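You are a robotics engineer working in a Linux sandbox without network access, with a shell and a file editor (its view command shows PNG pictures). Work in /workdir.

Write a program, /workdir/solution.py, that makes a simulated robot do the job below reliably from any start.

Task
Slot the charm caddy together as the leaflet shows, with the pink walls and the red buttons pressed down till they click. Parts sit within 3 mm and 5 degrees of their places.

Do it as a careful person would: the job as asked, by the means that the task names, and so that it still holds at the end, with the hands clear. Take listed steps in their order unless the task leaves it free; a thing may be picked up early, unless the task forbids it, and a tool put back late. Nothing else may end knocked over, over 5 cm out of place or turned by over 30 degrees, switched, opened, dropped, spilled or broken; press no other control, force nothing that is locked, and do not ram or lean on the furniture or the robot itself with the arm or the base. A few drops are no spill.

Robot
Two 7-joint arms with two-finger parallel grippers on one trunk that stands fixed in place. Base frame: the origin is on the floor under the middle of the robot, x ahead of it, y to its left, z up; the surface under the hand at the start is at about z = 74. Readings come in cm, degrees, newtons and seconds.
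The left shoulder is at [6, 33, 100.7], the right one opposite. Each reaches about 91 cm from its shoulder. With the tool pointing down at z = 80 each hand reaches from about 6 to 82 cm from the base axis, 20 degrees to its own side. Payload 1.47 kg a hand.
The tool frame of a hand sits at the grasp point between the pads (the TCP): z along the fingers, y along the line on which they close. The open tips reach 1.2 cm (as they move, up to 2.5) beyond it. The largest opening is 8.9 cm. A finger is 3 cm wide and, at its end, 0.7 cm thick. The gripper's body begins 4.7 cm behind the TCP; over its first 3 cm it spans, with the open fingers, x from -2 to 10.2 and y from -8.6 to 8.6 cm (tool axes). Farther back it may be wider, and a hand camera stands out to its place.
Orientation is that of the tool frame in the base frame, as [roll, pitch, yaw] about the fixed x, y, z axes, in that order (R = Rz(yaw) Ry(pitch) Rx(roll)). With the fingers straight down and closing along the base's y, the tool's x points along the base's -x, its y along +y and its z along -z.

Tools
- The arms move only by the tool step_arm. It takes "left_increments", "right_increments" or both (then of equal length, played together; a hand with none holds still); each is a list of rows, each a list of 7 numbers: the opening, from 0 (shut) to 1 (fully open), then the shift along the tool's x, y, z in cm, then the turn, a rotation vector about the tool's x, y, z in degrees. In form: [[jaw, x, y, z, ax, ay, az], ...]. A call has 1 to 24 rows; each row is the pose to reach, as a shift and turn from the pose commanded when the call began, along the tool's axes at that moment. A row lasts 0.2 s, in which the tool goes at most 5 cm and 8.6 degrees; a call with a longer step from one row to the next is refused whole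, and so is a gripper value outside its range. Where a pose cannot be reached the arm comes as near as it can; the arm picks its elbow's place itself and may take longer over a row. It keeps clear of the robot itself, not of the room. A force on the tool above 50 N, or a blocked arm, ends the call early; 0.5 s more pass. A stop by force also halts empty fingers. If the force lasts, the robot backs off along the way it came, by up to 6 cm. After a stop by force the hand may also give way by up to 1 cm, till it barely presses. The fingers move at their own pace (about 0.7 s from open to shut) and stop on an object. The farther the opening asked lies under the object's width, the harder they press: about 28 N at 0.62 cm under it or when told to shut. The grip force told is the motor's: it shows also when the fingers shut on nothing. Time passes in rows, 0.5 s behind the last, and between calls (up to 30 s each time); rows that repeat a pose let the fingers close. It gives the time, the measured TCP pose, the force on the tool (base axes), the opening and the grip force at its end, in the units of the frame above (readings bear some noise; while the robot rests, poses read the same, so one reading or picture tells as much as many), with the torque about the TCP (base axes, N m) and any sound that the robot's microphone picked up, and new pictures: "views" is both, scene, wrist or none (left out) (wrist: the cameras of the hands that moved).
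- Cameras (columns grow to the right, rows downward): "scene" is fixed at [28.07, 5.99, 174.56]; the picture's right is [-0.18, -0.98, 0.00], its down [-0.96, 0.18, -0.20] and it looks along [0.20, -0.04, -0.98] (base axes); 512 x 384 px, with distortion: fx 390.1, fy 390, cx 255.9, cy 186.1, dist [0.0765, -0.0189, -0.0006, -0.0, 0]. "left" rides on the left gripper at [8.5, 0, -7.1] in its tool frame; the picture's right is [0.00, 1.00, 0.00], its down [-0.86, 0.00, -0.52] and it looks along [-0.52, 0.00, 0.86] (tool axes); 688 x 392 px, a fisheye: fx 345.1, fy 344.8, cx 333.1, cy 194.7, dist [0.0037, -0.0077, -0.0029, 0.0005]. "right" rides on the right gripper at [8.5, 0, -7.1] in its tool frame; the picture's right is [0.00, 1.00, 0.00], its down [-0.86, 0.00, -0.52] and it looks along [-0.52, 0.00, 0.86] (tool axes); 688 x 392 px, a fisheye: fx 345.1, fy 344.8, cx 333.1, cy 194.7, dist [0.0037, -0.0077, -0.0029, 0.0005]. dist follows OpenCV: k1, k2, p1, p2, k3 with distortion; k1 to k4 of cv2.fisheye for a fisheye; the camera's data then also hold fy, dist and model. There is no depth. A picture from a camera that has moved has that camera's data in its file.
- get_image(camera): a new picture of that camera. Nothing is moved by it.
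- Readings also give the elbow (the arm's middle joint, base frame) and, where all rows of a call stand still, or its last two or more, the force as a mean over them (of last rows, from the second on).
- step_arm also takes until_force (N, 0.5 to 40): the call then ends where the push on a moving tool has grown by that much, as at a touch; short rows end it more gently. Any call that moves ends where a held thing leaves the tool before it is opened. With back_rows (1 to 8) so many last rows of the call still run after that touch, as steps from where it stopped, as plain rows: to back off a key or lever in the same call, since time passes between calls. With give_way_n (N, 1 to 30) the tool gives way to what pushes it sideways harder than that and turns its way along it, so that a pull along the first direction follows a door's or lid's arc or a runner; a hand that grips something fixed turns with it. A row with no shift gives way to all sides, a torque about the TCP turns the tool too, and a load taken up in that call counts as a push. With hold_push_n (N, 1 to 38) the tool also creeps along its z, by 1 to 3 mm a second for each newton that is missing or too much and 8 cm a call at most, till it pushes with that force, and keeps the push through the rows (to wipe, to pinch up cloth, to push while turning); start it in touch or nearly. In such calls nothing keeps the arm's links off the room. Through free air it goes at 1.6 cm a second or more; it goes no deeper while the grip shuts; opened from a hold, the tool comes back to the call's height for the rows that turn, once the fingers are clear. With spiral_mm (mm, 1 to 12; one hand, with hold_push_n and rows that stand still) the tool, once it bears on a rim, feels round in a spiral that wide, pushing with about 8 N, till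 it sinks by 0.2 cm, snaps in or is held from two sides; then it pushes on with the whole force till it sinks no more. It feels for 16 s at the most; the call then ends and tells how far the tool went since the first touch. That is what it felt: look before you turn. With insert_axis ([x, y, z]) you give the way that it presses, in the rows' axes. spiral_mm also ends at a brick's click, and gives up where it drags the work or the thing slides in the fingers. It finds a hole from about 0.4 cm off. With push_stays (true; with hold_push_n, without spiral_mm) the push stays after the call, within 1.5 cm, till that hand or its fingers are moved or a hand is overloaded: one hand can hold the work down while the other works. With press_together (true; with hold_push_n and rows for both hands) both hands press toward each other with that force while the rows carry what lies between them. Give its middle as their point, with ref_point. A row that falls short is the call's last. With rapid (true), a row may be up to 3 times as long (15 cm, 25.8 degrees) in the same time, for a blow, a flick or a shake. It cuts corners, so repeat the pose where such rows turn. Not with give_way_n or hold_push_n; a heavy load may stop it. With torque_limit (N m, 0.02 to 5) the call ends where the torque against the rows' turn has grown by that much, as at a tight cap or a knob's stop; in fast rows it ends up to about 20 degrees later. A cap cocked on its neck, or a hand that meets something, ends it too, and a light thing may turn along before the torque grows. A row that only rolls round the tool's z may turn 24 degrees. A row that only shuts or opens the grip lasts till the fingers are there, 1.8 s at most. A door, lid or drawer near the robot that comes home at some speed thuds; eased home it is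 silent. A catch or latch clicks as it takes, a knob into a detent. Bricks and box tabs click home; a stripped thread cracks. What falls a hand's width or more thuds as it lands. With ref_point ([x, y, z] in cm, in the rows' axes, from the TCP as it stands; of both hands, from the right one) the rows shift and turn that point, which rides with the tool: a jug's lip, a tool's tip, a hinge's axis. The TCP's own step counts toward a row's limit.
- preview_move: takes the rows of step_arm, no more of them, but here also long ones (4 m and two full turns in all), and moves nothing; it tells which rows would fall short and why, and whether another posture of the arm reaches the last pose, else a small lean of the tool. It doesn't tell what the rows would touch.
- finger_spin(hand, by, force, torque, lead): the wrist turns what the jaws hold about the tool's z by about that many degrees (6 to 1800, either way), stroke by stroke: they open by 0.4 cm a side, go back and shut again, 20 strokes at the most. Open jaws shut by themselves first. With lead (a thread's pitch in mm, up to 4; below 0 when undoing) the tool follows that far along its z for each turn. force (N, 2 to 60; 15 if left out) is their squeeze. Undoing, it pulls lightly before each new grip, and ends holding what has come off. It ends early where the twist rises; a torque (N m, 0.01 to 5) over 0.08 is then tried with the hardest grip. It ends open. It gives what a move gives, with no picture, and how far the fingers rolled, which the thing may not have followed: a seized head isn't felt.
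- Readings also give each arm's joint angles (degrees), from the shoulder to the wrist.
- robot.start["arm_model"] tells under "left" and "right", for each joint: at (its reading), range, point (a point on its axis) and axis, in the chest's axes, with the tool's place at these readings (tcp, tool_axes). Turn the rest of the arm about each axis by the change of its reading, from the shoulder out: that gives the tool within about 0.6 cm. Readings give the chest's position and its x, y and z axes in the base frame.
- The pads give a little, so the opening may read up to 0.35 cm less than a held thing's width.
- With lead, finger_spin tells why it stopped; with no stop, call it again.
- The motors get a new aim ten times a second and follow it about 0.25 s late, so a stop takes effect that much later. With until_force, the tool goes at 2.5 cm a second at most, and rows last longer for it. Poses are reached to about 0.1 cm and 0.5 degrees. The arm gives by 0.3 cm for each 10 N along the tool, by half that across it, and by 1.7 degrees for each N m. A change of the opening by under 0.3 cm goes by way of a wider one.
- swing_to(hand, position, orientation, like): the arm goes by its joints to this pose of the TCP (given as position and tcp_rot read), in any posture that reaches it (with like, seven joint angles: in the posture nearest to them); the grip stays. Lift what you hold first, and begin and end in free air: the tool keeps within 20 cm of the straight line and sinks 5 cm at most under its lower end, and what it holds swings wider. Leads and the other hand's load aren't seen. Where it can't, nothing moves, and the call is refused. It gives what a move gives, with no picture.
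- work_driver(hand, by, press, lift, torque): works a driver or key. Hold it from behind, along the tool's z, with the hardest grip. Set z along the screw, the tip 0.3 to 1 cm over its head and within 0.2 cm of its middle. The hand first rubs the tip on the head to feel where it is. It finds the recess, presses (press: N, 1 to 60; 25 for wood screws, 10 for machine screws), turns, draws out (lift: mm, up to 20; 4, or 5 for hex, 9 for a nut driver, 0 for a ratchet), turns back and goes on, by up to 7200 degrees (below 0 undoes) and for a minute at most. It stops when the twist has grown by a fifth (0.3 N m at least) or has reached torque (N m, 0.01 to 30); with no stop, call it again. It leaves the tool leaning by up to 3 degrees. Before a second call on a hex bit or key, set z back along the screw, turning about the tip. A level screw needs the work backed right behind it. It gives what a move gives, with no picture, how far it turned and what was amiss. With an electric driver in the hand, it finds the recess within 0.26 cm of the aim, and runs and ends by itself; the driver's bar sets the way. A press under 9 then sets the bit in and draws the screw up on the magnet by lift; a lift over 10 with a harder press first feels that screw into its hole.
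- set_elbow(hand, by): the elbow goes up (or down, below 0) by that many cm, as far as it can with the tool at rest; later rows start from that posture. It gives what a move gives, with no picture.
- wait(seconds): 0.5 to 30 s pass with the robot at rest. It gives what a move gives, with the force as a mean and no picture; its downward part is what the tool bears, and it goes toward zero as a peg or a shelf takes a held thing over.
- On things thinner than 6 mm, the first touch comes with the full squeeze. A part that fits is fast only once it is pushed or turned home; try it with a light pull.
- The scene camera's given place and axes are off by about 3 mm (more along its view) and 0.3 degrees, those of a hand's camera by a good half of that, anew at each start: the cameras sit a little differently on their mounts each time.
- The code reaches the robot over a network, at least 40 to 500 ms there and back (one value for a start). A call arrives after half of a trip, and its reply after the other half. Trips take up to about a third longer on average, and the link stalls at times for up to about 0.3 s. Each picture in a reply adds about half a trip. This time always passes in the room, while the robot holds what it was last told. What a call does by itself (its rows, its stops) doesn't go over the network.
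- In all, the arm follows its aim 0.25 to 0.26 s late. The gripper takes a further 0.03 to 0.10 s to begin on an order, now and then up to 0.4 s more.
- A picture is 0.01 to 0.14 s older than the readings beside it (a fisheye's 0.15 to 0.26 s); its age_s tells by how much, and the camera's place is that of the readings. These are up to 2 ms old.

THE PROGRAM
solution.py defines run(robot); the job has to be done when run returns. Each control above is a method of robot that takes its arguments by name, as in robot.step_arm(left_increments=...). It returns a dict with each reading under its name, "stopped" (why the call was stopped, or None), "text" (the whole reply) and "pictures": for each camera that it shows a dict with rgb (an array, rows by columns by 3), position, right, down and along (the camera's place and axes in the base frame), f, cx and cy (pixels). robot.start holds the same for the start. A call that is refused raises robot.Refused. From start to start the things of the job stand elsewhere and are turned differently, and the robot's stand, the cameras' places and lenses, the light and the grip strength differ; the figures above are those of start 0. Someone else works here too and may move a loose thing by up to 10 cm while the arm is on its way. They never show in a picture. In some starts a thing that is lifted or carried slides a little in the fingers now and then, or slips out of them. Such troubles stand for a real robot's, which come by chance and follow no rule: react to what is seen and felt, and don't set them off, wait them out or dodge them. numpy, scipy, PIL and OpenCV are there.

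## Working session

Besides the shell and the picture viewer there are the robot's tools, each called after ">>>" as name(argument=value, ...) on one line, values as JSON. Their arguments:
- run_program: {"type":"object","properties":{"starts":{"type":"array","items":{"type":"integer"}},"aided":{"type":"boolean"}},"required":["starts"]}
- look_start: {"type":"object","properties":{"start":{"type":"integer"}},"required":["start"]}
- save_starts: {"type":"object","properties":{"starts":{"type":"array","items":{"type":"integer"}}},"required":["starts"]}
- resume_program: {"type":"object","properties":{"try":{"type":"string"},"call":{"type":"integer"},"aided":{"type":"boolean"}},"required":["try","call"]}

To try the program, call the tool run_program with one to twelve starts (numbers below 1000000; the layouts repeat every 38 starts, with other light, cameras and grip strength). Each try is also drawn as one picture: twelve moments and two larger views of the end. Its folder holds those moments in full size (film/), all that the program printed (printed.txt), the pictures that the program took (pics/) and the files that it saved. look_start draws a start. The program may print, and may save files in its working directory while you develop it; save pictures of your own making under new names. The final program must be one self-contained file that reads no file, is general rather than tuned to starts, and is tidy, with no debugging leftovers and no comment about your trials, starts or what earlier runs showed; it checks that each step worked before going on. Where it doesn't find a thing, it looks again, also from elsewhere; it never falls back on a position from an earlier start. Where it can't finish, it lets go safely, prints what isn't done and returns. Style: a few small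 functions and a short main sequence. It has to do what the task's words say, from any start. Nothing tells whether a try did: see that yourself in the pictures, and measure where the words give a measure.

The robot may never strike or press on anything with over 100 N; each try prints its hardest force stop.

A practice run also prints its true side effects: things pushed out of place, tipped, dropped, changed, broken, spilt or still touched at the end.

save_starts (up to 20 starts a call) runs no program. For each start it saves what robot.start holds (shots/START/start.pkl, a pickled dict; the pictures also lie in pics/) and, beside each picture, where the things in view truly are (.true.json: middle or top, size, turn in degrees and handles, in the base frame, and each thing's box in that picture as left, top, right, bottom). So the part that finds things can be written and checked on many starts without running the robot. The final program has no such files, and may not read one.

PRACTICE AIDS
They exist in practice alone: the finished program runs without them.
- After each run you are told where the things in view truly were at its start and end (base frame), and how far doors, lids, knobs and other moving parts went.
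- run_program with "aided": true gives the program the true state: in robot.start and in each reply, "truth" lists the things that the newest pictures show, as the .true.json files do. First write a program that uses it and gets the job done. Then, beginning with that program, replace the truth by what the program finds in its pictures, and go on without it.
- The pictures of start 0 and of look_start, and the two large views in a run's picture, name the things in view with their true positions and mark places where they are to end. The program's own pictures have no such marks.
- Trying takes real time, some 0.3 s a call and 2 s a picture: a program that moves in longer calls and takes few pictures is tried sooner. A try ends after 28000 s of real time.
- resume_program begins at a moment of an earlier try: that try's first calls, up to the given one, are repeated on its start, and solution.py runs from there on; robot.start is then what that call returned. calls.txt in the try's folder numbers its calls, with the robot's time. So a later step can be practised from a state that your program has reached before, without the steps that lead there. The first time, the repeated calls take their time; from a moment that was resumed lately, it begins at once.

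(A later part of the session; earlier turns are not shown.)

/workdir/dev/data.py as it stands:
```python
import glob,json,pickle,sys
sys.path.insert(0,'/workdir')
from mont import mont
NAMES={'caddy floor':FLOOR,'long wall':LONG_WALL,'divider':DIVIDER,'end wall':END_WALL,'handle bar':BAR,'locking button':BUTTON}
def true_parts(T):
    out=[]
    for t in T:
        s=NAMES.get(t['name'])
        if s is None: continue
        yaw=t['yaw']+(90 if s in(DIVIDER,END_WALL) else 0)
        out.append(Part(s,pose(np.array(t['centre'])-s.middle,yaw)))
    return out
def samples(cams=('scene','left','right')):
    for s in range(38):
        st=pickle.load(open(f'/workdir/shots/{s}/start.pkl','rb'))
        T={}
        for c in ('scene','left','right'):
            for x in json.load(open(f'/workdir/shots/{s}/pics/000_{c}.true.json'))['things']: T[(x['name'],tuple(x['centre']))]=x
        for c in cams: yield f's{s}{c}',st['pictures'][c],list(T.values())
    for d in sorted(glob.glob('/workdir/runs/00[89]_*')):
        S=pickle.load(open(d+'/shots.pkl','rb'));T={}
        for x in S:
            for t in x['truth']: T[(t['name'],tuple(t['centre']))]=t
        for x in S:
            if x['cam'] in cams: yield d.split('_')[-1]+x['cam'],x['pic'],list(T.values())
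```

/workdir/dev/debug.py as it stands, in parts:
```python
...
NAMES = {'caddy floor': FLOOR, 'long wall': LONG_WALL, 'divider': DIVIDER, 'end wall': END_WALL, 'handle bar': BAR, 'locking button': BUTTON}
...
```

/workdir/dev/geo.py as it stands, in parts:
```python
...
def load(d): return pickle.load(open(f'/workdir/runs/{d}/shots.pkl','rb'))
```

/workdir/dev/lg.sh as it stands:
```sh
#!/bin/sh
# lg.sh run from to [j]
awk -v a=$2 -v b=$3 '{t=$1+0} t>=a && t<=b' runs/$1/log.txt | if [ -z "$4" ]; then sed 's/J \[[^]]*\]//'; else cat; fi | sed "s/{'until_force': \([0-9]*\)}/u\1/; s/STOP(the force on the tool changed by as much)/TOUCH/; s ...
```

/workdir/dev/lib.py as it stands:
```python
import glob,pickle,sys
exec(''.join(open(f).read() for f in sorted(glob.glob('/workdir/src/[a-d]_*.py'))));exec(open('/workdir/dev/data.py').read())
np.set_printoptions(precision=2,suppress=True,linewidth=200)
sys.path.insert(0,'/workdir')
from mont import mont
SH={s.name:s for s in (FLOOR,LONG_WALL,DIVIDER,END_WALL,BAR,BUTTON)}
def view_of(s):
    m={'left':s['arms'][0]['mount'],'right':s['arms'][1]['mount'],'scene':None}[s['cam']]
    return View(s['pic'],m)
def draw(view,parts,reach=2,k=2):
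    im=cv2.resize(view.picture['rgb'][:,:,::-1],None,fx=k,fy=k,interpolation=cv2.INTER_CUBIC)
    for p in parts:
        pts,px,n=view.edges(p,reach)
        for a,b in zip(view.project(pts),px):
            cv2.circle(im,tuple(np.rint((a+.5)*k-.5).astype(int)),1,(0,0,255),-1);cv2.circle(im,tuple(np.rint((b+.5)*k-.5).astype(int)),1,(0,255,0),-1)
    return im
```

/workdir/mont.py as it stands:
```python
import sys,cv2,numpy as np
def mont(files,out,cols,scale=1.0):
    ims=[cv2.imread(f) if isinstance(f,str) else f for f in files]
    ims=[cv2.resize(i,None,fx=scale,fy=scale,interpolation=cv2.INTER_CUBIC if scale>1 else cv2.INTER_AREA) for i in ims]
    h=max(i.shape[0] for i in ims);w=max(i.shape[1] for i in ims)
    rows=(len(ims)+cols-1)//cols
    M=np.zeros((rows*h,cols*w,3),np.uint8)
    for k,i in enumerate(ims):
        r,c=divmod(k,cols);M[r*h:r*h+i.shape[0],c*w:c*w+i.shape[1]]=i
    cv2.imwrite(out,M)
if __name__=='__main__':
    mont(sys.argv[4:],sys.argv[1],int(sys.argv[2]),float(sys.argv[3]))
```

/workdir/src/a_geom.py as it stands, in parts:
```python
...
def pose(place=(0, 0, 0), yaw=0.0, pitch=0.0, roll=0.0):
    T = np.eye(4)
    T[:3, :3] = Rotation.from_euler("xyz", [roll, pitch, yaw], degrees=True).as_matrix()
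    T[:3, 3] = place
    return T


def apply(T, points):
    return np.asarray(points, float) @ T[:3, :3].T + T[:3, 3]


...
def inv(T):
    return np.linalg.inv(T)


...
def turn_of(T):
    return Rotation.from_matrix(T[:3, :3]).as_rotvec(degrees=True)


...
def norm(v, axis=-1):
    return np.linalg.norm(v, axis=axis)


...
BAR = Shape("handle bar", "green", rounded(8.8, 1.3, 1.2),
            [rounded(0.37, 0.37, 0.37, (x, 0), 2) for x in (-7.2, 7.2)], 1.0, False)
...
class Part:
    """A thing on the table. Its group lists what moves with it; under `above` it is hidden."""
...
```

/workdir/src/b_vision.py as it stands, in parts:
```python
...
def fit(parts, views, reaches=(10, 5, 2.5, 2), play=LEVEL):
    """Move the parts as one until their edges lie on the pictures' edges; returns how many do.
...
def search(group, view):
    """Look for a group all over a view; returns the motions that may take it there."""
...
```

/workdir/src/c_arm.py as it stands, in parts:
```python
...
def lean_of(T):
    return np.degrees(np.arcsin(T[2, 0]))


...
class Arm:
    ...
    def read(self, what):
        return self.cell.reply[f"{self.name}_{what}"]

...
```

View /workdir/runs/011_start22/film.png

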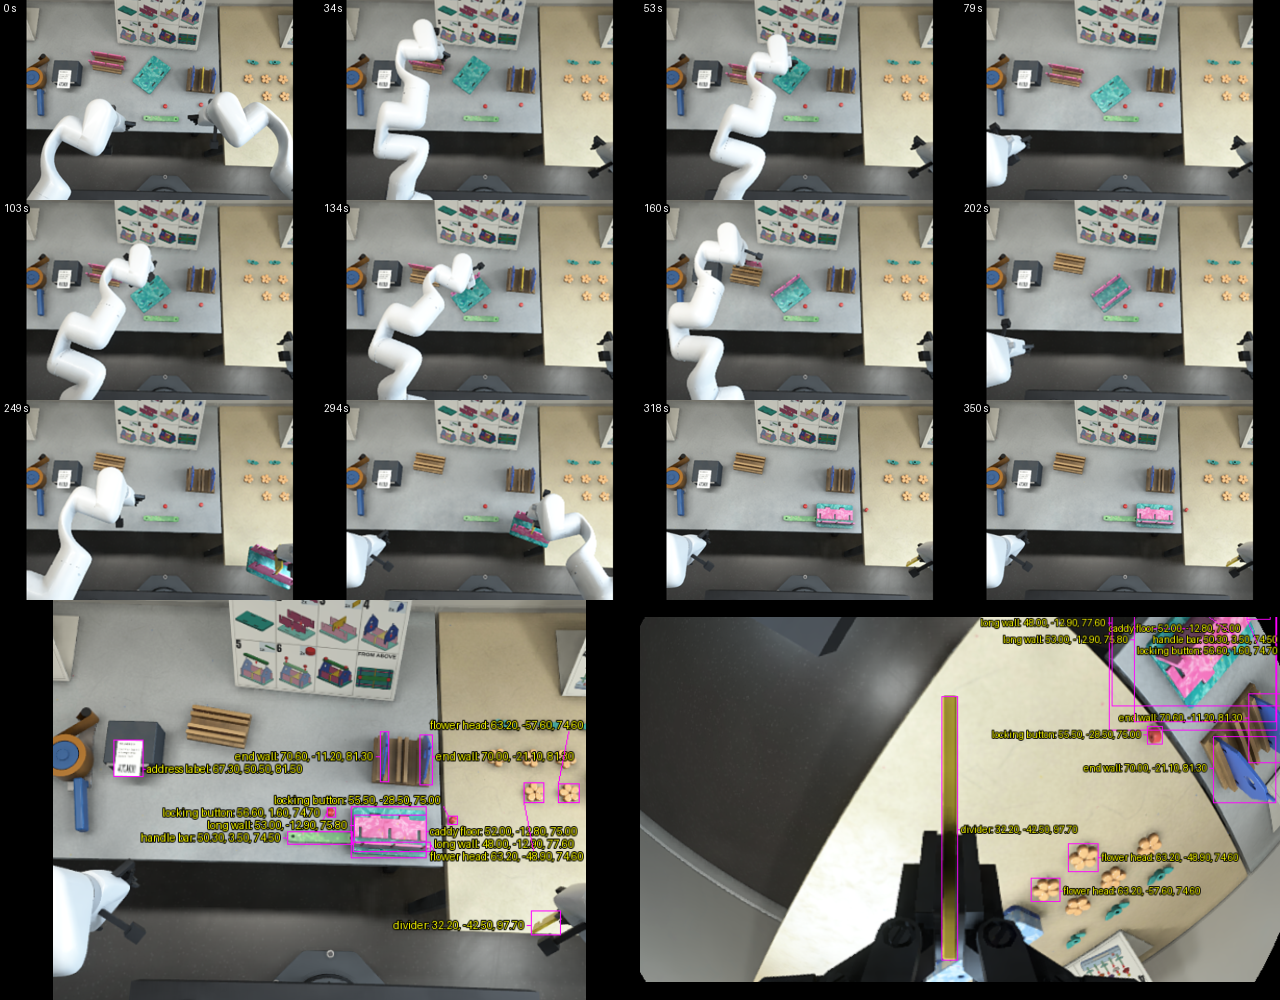

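```bash
cd /workdir && dev/lg.sh 011_start22 195.8 240 j| cut -c1-190; grep -n "pic " runs/011_start22/log.txt | awk '$2>200 && $2<240' | cut -c1-60
```

```text
 195.8 . l 5 [75.77 31.18 85.77] y171 e0.25/0.5 F [-0.3, 0.1, 0.0] g7.00 J [-2 44 4 73 -2 53 -7] 
 195.8 > install divider
 195.8 choose cost 18.3 right lean -27 at [ 68.24 -16.38 80.73] y175.8 goal [61.88 7.66 80.53] y-140.1
 195.8 > pick right divider 
 197.4 . l 1 [75.79 31.28 86.17] y171 e0.11/0.0 F [0.5, -0.2, -0.6] g7.00 J [-2 44 4 73 -2 53 -7] 
 201.9 . l 18 [ 31.94 42.06 102.93] y-168 e0.11/0.3 F [0.3, -0.2, -0.1] g7.00 J [-12 -41 -5 142 -3 79 -4] 
 205.8 . r 15 [ 68.07 -21.28 91.38] y176 e0.22/0.3 F [1.0, -0.2, -1.0] g2.13 J [16 35 -7 78 4 68 13] 
 205.8 pic 23 right 
 205.8 sighting match 0.95 [ 69.75 -21.19 75.2 ] y-2.6 ERR[end wall [-0.06 0.31 -0.05] 1.4 tilt0] ERR[end wall [-0.42 0.28 -0.05] 1.4 tilt0]
 208.5 . r 6 [ 68.08 -16.18 91.67] y178 e0.21/0.3 F [0.4, 0.0, 0.0] g2.13 J [ 27 21 -12 108 -10 26 28] 
 212.0 . r 3 [ 68.08 -16.13 84.7 ] y177 e0.20/0.2 F [-0.3, 0.0, -0.3] g2.13 J [ 28 28 -13 110 -11 17 31] u4 
 212.0 last_look TrueERR[end wall [-0.06 0.31 -0.05] 1.4 tilt0]
 212.9 . r 1 [ 68.35 -16.13 84.2 ] y177 e0.06/0.4 F [0.5, -0.6, 0.7] g2.13 J [ 28 30 -13 110 -11 16 31] 
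 215.0 . r 6 [ 68.4 -16.08 80.82] y177 e0.14/0.2 F [0.1, 0.1, 1.0] g2.13 J [ 28 34 -13 110 -11 12 32] u4 
 216.3 . r 2 [ 68.38 -16.08 80.83] y177 e0.02/0.1 F [-0.7, 0.4, 0.4] g0.60 J [ 28 34 -13 110 -11 12 31] 
 217.8 . r 4 [ 68.48 -16.12 83.84] y177 e0.11/0.1 F [-0.1, 0.5, 0.3] g0.60 J [ 28 30 -12 110 -11 16 30] 
 217.8 < pick True
 217.8 > insert right 
 220.2 . r 8 [ 68.45 -16.12 94.47] y177 e0.05/0.1 F [0.2, -0.5, 0.8] g0.60 J [ 27 20 -11 105 -10 30 27] 
 223.7 . r 14 [57.46 10.55 97.06] y-140 e0.19/0.4 F [-0.3, 0.0, -0.8] g0.60 J [38 47 4 48 -3 85 1] 
 223.7 pic 24 right held ERR[divider [-0.03 -0.06 1.14] 0.1 tilt32]
 223.7 sighting match 0.87 [62.99 9.2 74. ] y-48.0 ERR[floor [-0.38 0.18 -0. ] 2.0 tilt0] ERR[long wall [ 0.52 -0.14 -0.05] 2.0 tilt0]
 226.4 . r 7 [61.75 8.15 89. ] y-138 e0.13/0.3 F [0.1, -0.8, 0.1] g0.60 J [30 32 6 97 0 25 -7] 
 227.9 . r 1 [61.82 8.26 87.22] y-138 e0.16/0.3 F [-0.2, -0.2, 0.3] g0.60 J [31 34 6 97 -1 22 -6] u4 
 227.9 last_look TrueERR[floor [-0.38 0.18 -0. ] 2.0 tilt0]
 228.9 . r 1 [61.69 8.08 86.41] y-138 e0.09/0.5 F [0.3, 1.2, -0.5] g0.60 J [30 34 7 98 0 21 -7] u4 
 230.8 . r 22 [61.75 8.1 85.58] y-138 e5.45/0.2 F [1.2, -0.1, -3.3] g0.60 J [30 35 6 98 -1 20 -7] u6 TOUCH 
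 230.8 lower 4.95
 232.2 . r 3 [61.79 8.01 87.45] y-138 e0.24/0.1 F [0.6, -0.2, -2.8] g0.60 J [30 33 7 98 -1 22 -7] 
 233.3 . r 2 [61.73 7.96 89.02] y-138 e0.14/0.1 F [-0.1, -0.2, -3.2] g0.60 J [30 31 7 98 0 24 -7] 
 235.3 . r 6 [58.44 11.94 91.86] y-138 e0.13/0.4 F [-0.6, -0.2, -3.7] g0.60 J [38 52 5 48 -4 80 0] 
 235.3 pic 25 right held ERR[divider [-0.05 -0.06 1.13] 0.2 tilt32]
 235.3 sighting NONE [62.99 9.2 74. ] y-48.0 ERR[floor [ 5.03 5.14 -6.7 ] 3.0 tilt27] ERR[long wall [-4.85 -4.46 -4.65] 3.0 tilt27]
 235.3 > refind right 
 235.3 pic 26 right held ERR[divider [-0.07 0.01 1.01] 0.2 tilt32]
 235.3 pic 27 scene held ERR[divider [-0.11 0.01 1.1 ] 0.2 tilt32]
 235.3 > survey 
156: 205.8     pic 23 right 
169: 223.7     pic 24 right  held ERR[divider [-0.03 -0.06  
180: 235.3     pic 25 right  held ERR[divider [-0.05 -0.06  
183: 235.3       pic 26 right  held ERR[divider [-0.07  0.01
184: 235.3       pic 27 scene  held ERR[divider [-0.11  0.01
```

```bash
cd /workdir && for r in 0 1 2 10 22; do echo "== $r"; grep "held ERR\|DROP\|< pick True" runs/011_start$r/log.txt | python3 -c "
import sys,re
last=None
for l in sys.stdin:
    t=l.split()[0]
    if 'pick True' in l: print('\n',t,'pick',end=' '); last=None; continue
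    if 'DROP' in l: print(t,'DROP',end=' '); continue
    m=re.search(r'ERR\[([a-z ]+) \[([^]]*)\] (\S+) tilt(\d+)',l)
    if not m: continue
    v=[float(x) for x in m.group(2).split()]
    if last is None or max(abs(a-b) for a,b in zip(v,last))>0.25: print(t,m.group(1),v,m.group(3),'tilt',m.group(4),end=' | ')
    last=v
"; echo; done; grep -n "install\|< pick\|< insert\|refind\|DROP\|choose\|lower\|rise\|calibrate (" runs/011_start10/log.txt | cut -c1-150 | tr -s ' ' | head -50
```

```text
== 0

 85.1 pick 90.4 long wall [-0.21, 0.05, 0.43] 0.2 tilt 0 | 
 119.6 pick 121.1 DROP 
== 1

 132.3 pick 136.8 long wall [0.07, 0.06, 0.01] 0.2 tilt 1 | 
 170.9 pick 175.9 long wall [-0.06, 0.09, -0.01] 0.0 tilt 0 | 
 217.4 pick 222.6 divider [0.06, -0.06, -0.02] -0.3 tilt 26 | 
 256.4 pick 261.0 end wall [-0.02, -0.06, -0.17] -0.3 tilt 0 | 
 291.2 pick 296.4 end wall [0.05, 0.04, -0.06] 0.4 tilt 1 | 
 335.6 pick 340.4 handle bar [0.11, -0.07, 0.01] -0.2 tilt 0 | 
 389.3 pick 393.9 button [-0.1, 0.03, 0.01] 0.0 tilt 0 | 
 429.5 pick 435.1 button [-0.12, 0.02, -0.04] 0.0 tilt 0 | 
== 2

 89.0 pick 92.8 long wall [-0.04, -0.01, -0.07] 0.5 tilt 0 | 
 121.1 pick 125.5 long wall [-0.12, 0.07, -0.02] 0.1 tilt 0 | 
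 177.8 pick 183.5 divider [-0.2, 0.01, 0.03] 0.1 tilt 28 | 
 213.3 pick 218.1 end wall [-0.23, -0.04, -0.12] -0.2 tilt 10 | 
 246.9 pick 252.3 end wall [-0.27, -0.08, -0.03] -0.5 tilt 1 | 
 299.8 pick 305.1 handle bar [0.02, -0.04, -0.11] -0.1 tilt 1 | 
 347.5 pick 352.7 handle bar [0.07, 0.02, 0.06] 0.3 tilt 1 | 
 394.1 pick 399.3 handle bar [0.08, 0.02, 0.0] 0.3 tilt 1 | 
 441.4 pick 446.6 handle bar [0.03, 0.08, -0.04] 0.3 tilt 0 | 459.5 handle bar [0.03, 0.01, 0.23] -0.3 tilt 0 | 
 488.6 pick 493.8 handle bar [0.02, 0.08, 0.03] -0.3 tilt 0 | 535.3 DROP 
 571.1 pick 576.2 handle bar [0.11, 0.03, -0.03] 0.3 tilt 1 | 
 618.3 pick 623.5 handle bar [0.03, 0.09, 0.1] -0.2 tilt 0 | 
== 10

 146.7 pick 151.6 long wall [-0.13, 0.01, -0.04] -0.1 tilt 9 | 
 188.6 pick 195.0 long wall [-0.07, -0.01, -0.01] -0.1 tilt 10 | 
 260.9 pick 266.9 divider [-0.01, -0.02, 0.0] -0.4 tilt 27 | 
 303.1 pick 307.8 end wall [-0.12, -0.02, -0.06] 0.5 tilt 10 | 
 345.3 pick 351.0 end wall [-0.12, -0.02, -0.09] -0.1 tilt 0 | 
 392.1 pick 398.0 handle bar [0.15, 0.06, 0.01] -0.4 tilt 10 | 
 452.1 pick 458.2 handle bar [0.06, 0.07, 0.02] -0.1 tilt 10 | 
 514.1 pick 520.2 handle bar [0.09, 0.02, 0.06] -0.3 tilt 10 | 
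 576.7 pick 582.8 handle bar [0.1, -0.02, 0.04] -0.3 tilt 10 | 
 638.0 pick 644.0 handle bar [0.06, 0.06, 0.04] -0.1 tilt 10 | 
 698.4 pick 704.4 handle bar [0.15, 0.08, -0.07] 0.5 tilt 10 | 
 758.4 pick 764.4 handle bar [0.11, 0.02, -0.08] 0.0 tilt 10 | 
 819.2 pick 825.4 handle bar [0.09, 0.01, -0.06] 0.0 tilt 10 | 
== 22

 124.8 pick 128.9 long wall [-0.04, 0.05, -0.06] -0.1 tilt 0 | 
 158.3 pick 162.9 long wall [0.08, -0.12, 0.05] -0.1 tilt 0 | 
 217.8 pick 223.7 divider [-0.03, -0.06, 1.14] 0.1 tilt 32 | 318.1 divider [-0.17, 0.04, 1.53] -0.2 tilt 32 | 332.3 divider [-0.32, -0.08, 1.84] 0.5 tilt 34 | 
15: 21.4 choose cost 1.9 left lean -34 at [83.99 15.26 81.08] y179.0 goal [75.29 15.42 81.08] y179.0
29: 59.2 choose cost 0.2 right lean -10 at [70.43 -6.28 77.06] y-112.8 goal [66.04 -7.82 77.06] y-82.8
53: 108.9 < calibrate (array([ 0.04, 0.19, -0.11]), array([-0.46, 0.12, 0.04]), 'ERR[floor [-0.05 -0.11 0. ] -0.2 tilt0]')
63: 129.7 < calibrate (array([ 0.26, -0.23, 0.2 ]), array([-0.18, 0.13, 0.07]), 'ERR[floor [ 0.06 -0. 0. ] -0.3 tilt0]')
64: 129.7 > install long wall
65: 129.7 choose cost 0.9 left lean -10 at [68.4 15.64 80.56] y89.2 goal [69.1 -4.48 79.46] y139.7
79: 146.7 < pick True
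92: 163.0 lower 0.04
94: 165.1 < insert True
101: 171.8 rise_over_seat [-0.11 -0.15]ERR[long wall [-0.11 0.01 -0.05] -0.2 tilt0]
102: 171.8 > install long wall
103: 171.8 choose cost 0.9 left lean -10 at [73.38 15.28 80.56] y89.1 goal [ 64.09 -10.78 79.46] y139.8
117: 188.6 < pick True
130: 206.9 lower 0.02
132: 209.2 < insert True
139: 216.6 rise_over_seat [-0.09 -0.04]ERR[long wall [-0.05 0.01 -0.05] -0.6 tilt0]
142: 216.6 choose cost 0.4 left lean -10 at [68.12 15.2 79.06] y179.2 goal [76.36 15.13 79.06] y178.9
149: 235.0 > install divider
150: 235.0 choose cost 18.3 right lean -27 at [ 66.8 -28.05 80.73] y-163.3 goal [65.73 -9.19 80.53] y-130.6
164: 260.9 < pick True
175: 279.8 lower 0.00
176: 279.8 < insert True
182: 285.4 rise_over_seat [-0.11 -0.01]ERR[divider [0.01 0.06 0. ] 0.4 tilt0]
183: 285.4 > install end wall
184: 285.4 choose cost 0.2 right lean -10 at [ 66.87 -22.73 85.16] y-162.9 goal [ 72.1 -12.37 84.96] y-129.6
199: 303.1 < pick True
212: 321.8 lower 0.00
213: 321.8 < insert True
219: 327.1 rise_over_seat [-0.14 -0.09]ERR[end wall [-0.06 0.07 -0.05] 0.4 tilt0]
220: 327.1 > install end wall
221: 327.1 choose cost 0.0 right lean 0 at [ 70.01 -32.19 85.2 ] y-162.9 goal [61.12 -3.12 85. ] y-129.6
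235: 345.3 < pick True
248: 363.6 lower -0.01
249: 363.6 < insert True
255: 368.8 rise_over_seat [-0.04 -0.01]ERR[end wall [-0.03 0.05 -0.05] 0.3 tilt0]
256: 368.8 > install handle bar
257: 368.8 choose cost 1.4 left lean -10 at [58.57 16.51 76.81] y121.2 goal [66.81 -7.6 88.21] y140.3
272: 392.1 < pick True
299: 416.4 < insert False
304: 430.4 lower 0.01
307: 434.2 choose cost 1.7 left lean -10 at [58.45 16.76 76.81] y121.2 goal [66.87 -7.64 88.21] y139.7
322: 452.1 < pick True
349: 477.1 < insert False
354: 492.0 lower 0.01
357: 496.3 choose cost 1.9 left lean -10 at [58.56 16.76 76.81] y121.0 goal [66.91 -7.68 88.21] y139.8
372: 514.1 < pick True
399: 540.9 < insert False
404: 555.3 lower 0.00
407: 558.9 choose cost 1.9 left lean -10 at [58.61 16.73 76.81] y121.1 goal [66.89 -7.69 88.21] y139.9
422: 576.7 < pick True
```

```bash
cd /workdir && cat > /tmp/t.py <<'E'
exec(open('/workdir/dev/lib.py').read())
ims=[]
for r in ['010_start0','011_start0','011_start1','011_start2','011_start10','011_start22']:
    S=pickle.load(open(f'/workdir/runs/{r}/shots.pkl','rb'));nb=0
    for i,s in enumerate(S):
        if s['cam']=='scene': continue
        a=s['arms'][s['cam']=='right']
        if a['held'] is None: continue
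        shape=SH[s['parts'][a['held']][0]]
        if shape is BAR:
            nb+=1
            if nb>4: continue
        v=view_of(s);T=v.given@np.array(pose())
        # tool pose from the camera's given pose
        C=pose((8.5,0,-7.1));C[:3,:3]=np.transpose([[0,1,0],[-0.857,0,-0.515],[-0.515,0,0.857]])
        T=a['T']@a['grip'];p=Part(shape,T.copy())
        n=fit([p],[v],(10,5,2.5,2),(0.5,0.3,1,0.5,5,0.5));d=inv(T)@p.T
        tr=[t for t in s['truth'] if NAMES.get(t['name']) is shape];c=apply(T,shape.middle);t=min(tr,key=lambda t:norm(t['centre']-c))
        true=T[:3,:3].T@(t['centre']-c);est=apply(d,shape.middle)-shape.middle
        print(r,i,shape.name,n,'est',est,turn_of(d),'true',true,t['tilt'],'tool',round(lean_of(T@pose(yaw=0))))
        if (r,i) in (('010_start0',22),('011_start22',24),('011_start1',42),('011_start1',36),('010_start0',26),('011_start0',11)): ims.append(draw(v,[p],3)[:,400:1000])
mont(ims,'/workdir/v/a.png',3,0.9)
E
python3 /tmp/t.py
```

```text
010_start0 13 long wall 166 est [-0.08  0.02 -0.76] [-0.2   0.54 -0.29] true [-0.03 -0.04  0.03] 0 tool 0
010_start0 14 long wall 175 est [-0.09  0.06 -0.68] [-0.1   0.61 -0.21] true [0.03 0.01 0.02] 0 tool 0
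010_start0 17 long wall 138 est [ 0.19 -0.   -0.35] [-0.6  -4.03 -0.28] true [-0.01 -0.01 -0.01] 0 tool 0
010_start0 18 long wall 146 est [ 0.17  0.02 -0.48] [-0.72 -2.11 -0.26] true [-0.01  0.04  0.02] 0 tool 0
010_start0 21 divider 107 est [ 0.23 -0.14 -0.46] [-0.34 -1.62  0.14] true [ 0.   -0.05 -0.03] 0 tool 0
010_start0 22 divider 114 est [ 0.22 -0.09 -1.04] [ 0.5 -2.5  0.2] true [-0.1  -0.02 -0.41] 2 tool 0
010_start0 25 end wall 197 est [ 0.01  0.   -0.1 ] [-0.81  1.57 -0.27] true [-0.21 -0.01  0.07] 0 tool 0
010_start0 26 end wall 190 est [ 0.14 -0.05 -0.3 ] [-0.78  3.06 -0.34] true [-0.12 -0.02  0.1 ] 1 tool 0
010_start0 29 end wall 148 est [-0.09  0.13 -0.18] [ 1.39 -2.34 -1.44] true [0.19 0.04 0.11] 1 tool 0
010_start0 30 end wall 139 est [-0.46  0.15 -0.54] [ 1.35 -6.36 -1.57] true [ 0.21 -0.    0.11] 0 tool 0
010_start0 33 handle bar 137 est [-0.04 -0.01 -0.1 ] [-0.04  0.53  0.07] true [-0.11  0.04 -0.01] 1 tool 0
010_start0 34 handle bar 141 est [-0.04  0.02 -0.1 ] [-0.06  0.1   0.56] true [-0.11  0.04 -0.01] 1 tool 0
010_start0 36 handle bar 120 est [-0.   -0.05 -0.08] [-0.14  0.39  0.  ] true [-0.11  0.01 -0.02] 27 tool 27
011_start0 11 long wall 174 est [ 0.08  0.   -0.56] [-0.05 -0.32 -0.16] true [ 0.21 -0.05 -0.43] 0 tool 0
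011_start0 12 long wall 163 est [ 0.06  0.03 -0.8 ] [ 0.17 -0.21 -0.19] true [ 0.17  0.01 -0.36] 1 tool 0
011_start1 13 long wall 124 est [ 0.11  0.   -0.39] [-0.   -2.49 -0.24] true [-0.07 -0.06 -0.01] 1 tool 0
011_start1 14 long wall 130 est [ 0.18  0.06 -0.29] [ 0.03 -2.68 -0.23] true [ 0.03 -0.03  0.03] 0 tool 0
011_start1 18 long wall 144 est [-0.06  0.04 -0.24] [ 0.54 -0.54 -0.28] true [ 0.06 -0.09  0.01] 0 tool 0
011_start1 19 long wall 128 est [ 0.12  0.07 -0.32] [ 0.18 -2.81 -0.17] true [-0.02  0.03 -0.02] 0 tool 0
011_start1 22 divider 72 est [ 0.19 -0.01 -0.37] [0.85 0.37 0.18] true [-0.06  0.06  0.02] 26 tool -27
011_start1 26 end wall 135 est [0.13 0.04 0.13] [ 0.96  0.76 -1.27] true [0.02 0.06 0.17] 0 tool 0
011_start1 27 end wall 140 est [-0.14  0.08 -0.18] [ 1.06 -2.18 -1.31] true [0.06 0.06 0.16] 1 tool 0
011_start1 31 end wall 139 est [ 0.18  0.03 -0.03] [ 1.19  1.29 -1.14] true [-0.05 -0.04  0.06] 1 tool 0
011_start1 32 end wall 140 est [-0.22  0.04 -0.19] [ 0.95 -3.18 -1.44] true [-0.01  0.02  0.11] 0 tool 0
011_start1 36 handle bar 136 est [-0.01  0.05 -0.13] [-0.    0.5  -0.52] true [-0.11  0.07 -0.01] 0 tool 0
011_start1 37 handle bar 126 est [ 0.06 -0.15 -0.17] [-0.02  0.72 -0.4 ] true [-0.01 -0.05  0.01] 0 tool 0
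011_start1 41 button 16 est [ 0.6  -0.82 -1.25] [-0.01  4.29  0.  ] true [ 0.1  -0.03 -0.01] 0 tool 0
011_start1 42 button 12 est [ 0.66 -1.04 -1.53] [0.01 1.61 0.  ] true [ 0.01 -0.02  0.02] 0 tool 0
011_start1 46 button 18 est [ 0.65 -0.84 -1.28] [0.02 7.44 0.  ] true [ 0.12 -0.02  0.04] 0 tool 0
011_start1 47 button 17 est [ 0.68 -1.03 -1.52] [ 0.    7.62 -0.  ] true [ 0.02 -0.01 -0.04] 0 tool 0
011_start2 11 long wall 126 est [ 0.15  0.05 -0.13] [2.32 2.48 0.39] true [0.04 0.01 0.07] 0 tool 0
011_start2 12 long wall 97 est [-0.05 -0.05 -0.26] [0.23 2.2  0.53] true [ 0.02 -0.02 -0.03] 0 tool 0
011_start2 16 long wall 117 est [ 0.21 -0.08 -0.15] [0.95 0.94 0.3 ] true [ 0.12 -0.07  0.02] 0 tool 0
011_start2 17 long wall 115 est [ 0.02 -0.02 -0.31] [0.81 2.24 0.41] true [ 0.06 -0.02  0.01] 0 tool 0
011_start2 18 long wall 97 est [ 0.19 -0.04 -0.12] [0.07 1.59 0.53] true [ 0.1  -0.05  0.07] 1 tool 0
011_start2 19 long wall 107 est [ 0.06 -0.02 -0.27] [0.03 2.15 0.59] true [0.05 0.01 0.06] 1 tool 0
011_start2 22 divider 85 est [ 0.11  0.03 -0.61] [ 0.94  4.37 -0.01] true [ 0.2  -0.01 -0.03] 28 tool -27
011_start2 26 end wall 139 est [-0.02  0.08 -0.15] [ 1.47 -0.28 -1.03] true [0.23 0.04 0.12] 10 tool -10
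011_start2 27 end wall 140 est [-0.05  0.1  -0.13] [ 1.43 -0.93 -1.05] true [0.26 0.02 0.04] 1 tool 0
011_start2 31 end wall 142 est [0.11 0.15 0.03] [ 1.34 -0.68 -1.13] true [0.27 0.08 0.03] 1 tool 0
011_start2 32 end wall 124 est [-0.34  0.11 -0.33] [ 1.22 -4.41 -1.38] true [ 0.3  -0.05  0.03] 1 tool 0
011_start2 33 end wall 144 est [0.02 0.11 0.  ] [ 1.2  -0.87 -1.29] true [0.26 0.   0.08] 1 tool 0
011_start2 34 end wall 125 est [-0.46  0.1  -0.12] [ 1.16 -6.49 -1.37] true [ 0.29 -0.04  0.05] 1 tool 0
011_start2 38 handle bar 106 est [0.11 0.03 0.09] [0.09 0.32 0.53] true [-0.02  0.04  0.11] 1 tool 0
011_start2 39 handle bar 115 est [ 0.09 -0.06 -0.06] [0.05 0.28 0.49] true [-0.06  0.   -0.03] 0 tool 0
011_start2 40 handle bar 107 est [ 0.14 -0.04 -0.01] [0.11 0.36 0.5 ] true [-0.09 -0.05  0.07] 1 tool 0
011_start2 41 handle bar 109 est [ 0.1  -0.   -0.05] [0.02 0.47 0.66] true [-0.07  0.01 -0.02] 0 tool 0
011_start10 15 long wall 102 est [ 0.1   0.03 -0.21] [ 0.45 -3.14  0.11] true [ 0.13 -0.01  0.04] 9 tool 10
011_start10 16 long wall 108 est [ 0.06  0.07 -0.32] [ 0.58 -2.05  0.05] true [ 0.13 -0.01  0.01] 0 tool 0
011_start10 20 long wall 122 est [-0.08  0.04 -0.22] [-0.22  0.05  0.02] true [0.07 0.01 0.01] 10 tool 10
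011_start10 21 long wall 110 est [-0.04  0.01 -0.36] [ 0.1  -2.15  0.07] true [ 0.07  0.02 -0.02] 0 tool 0
011_start10 24 divider 96 est [ 0.16  0.05 -0.53] [1.05 3.05 0.26] true [ 0.01  0.02 -0.  ] 27 tool -27
011_start10 28 end wall 118 est [-0.09  0.12  0.21] [ 1.35 -2.19 -0.82] true [0.12 0.02 0.06] 10 tool -10
011_start10 29 end wall 132 est [ 0.03  0.1  -0.11] [ 1.25 -0.35 -0.97] true [0.07 0.03 0.07] 0 tool 0
011_start10 33 end wall 135 est [ 0.08 -0.05  0.02] [-0.97 -0.31  1.6 ] true [0.12 0.02 0.09] 0 tool 0
011_start10 34 end wall 138 est [-0.24 -0.11 -0.28] [-1.01 -2.62  1.6 ] true [ 0.06 -0.03  0.12] 0 tool 0
011_start10 38 handle bar 98 est [ 0.02 -0.06 -0.04] [ 0.1   0.55 -0.01] true [-0.15 -0.06 -0.01] 10 tool -10
011_start10 39 handle bar 102 est [0.04 0.03 0.03] [ 0.   -0.99 -0.  ] true [-0.1   0.03  0.09] 0 tool 0
011_start10 40 handle bar 101 est [ 0.09 -0.08  0.09] [0.11 0.47 0.02] true [ 0.01 -0.04  0.06] 10 tool -10
011_start10 41 handle bar 101 est [ 0.03 -0.03 -0.04] [ 0.02 -0.99 -0.01] true [-0.07 -0.01 -0.05] 0 tool 0
011_start22 15 long wall 115 est [ 0.3  -0.01 -0.33] [ 0.38 -3.37  0.09] true [ 0.04 -0.05  0.06] 0 tool 0
011_start22 16 long wall 121 est [ 0.25  0.   -0.4 ] [ 0.3  -1.74  0.14] true [ 0.05 -0.04 -0.01] 0 tool 0
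011_start22 20 long wall 117 est [-0.04  0.1  -0.01] [ 1.03 -1.85  0.01] true [-0.08  0.12 -0.05] 0 tool 0
011_start22 21 long wall 123 est [ 0.17 -0.05 -0.32] [ 0.39 -2.45  0.07] true [-0.07 -0.05 -0.01] 0 tool 0
011_start22 24 divider 95 est [ 0.12  0.21 -1.26] [ 0.16 13.25  1.59] true [ 0.03  0.06 -1.14] 32 tool -27
011_start22 25 divider 92 est [ 0.16  0.18 -1.19] [0.03 8.78 1.61] true [ 0.05  0.06 -1.13] 32 tool -27
011_start22 26 divider 90 est [ 0.18  0.17 -1.07] [0.07 7.54 1.64] true [ 0.07 -0.01 -1.01] 32 tool -27
011_start22 29 divider 87 est [ 0.23 -0.04 -2.07] [ 0.15 10.17  1.64] true [ 0.09 -0.06 -1.16] 32 tool -27
011_start22 31 divider 83 est [ 0.38  0.12 -2.79] [-0.32 16.21  1.75] true [ 0.05 -0.06 -1.22] 32 tool -27
011_start22 32 divider 96 est [ 0.32  0.13 -2.44] [-0.52 15.54  1.64] true [ 0.04 -0.06 -1.19] 32 tool -27
011_start22 33 divider 86 est [ 0.34  0.18 -2.43] [-0.11  5.09  1.8 ] true [ 0.04  0.02 -1.01] 31 tool -26
011_start22 34 divider 77 est [ 0.3   0.15 -2.47] [-0.09 11.62  1.54] true [ 0.   -0.01 -1.14] 32 tool -26
011_start22 37 divider 86 est [ 0.57 -0.09 -2.86] [-1.97 22.41  1.63] true [ 0.04 -0.   -1.13] 31 tool -27
011_start22 40 divider 108 est [ 0.38  0.01 -1.9 ] [0.11 6.33 1.98] true [ 0.32  0.08 -1.84] 34 tool -27
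011_start22 43 divider 103 est [ 1.3  -0.03 -3.1 ] [-0.6  35.14  1.53] true [ 0.4   0.04 -1.86] 34 tool -27
```

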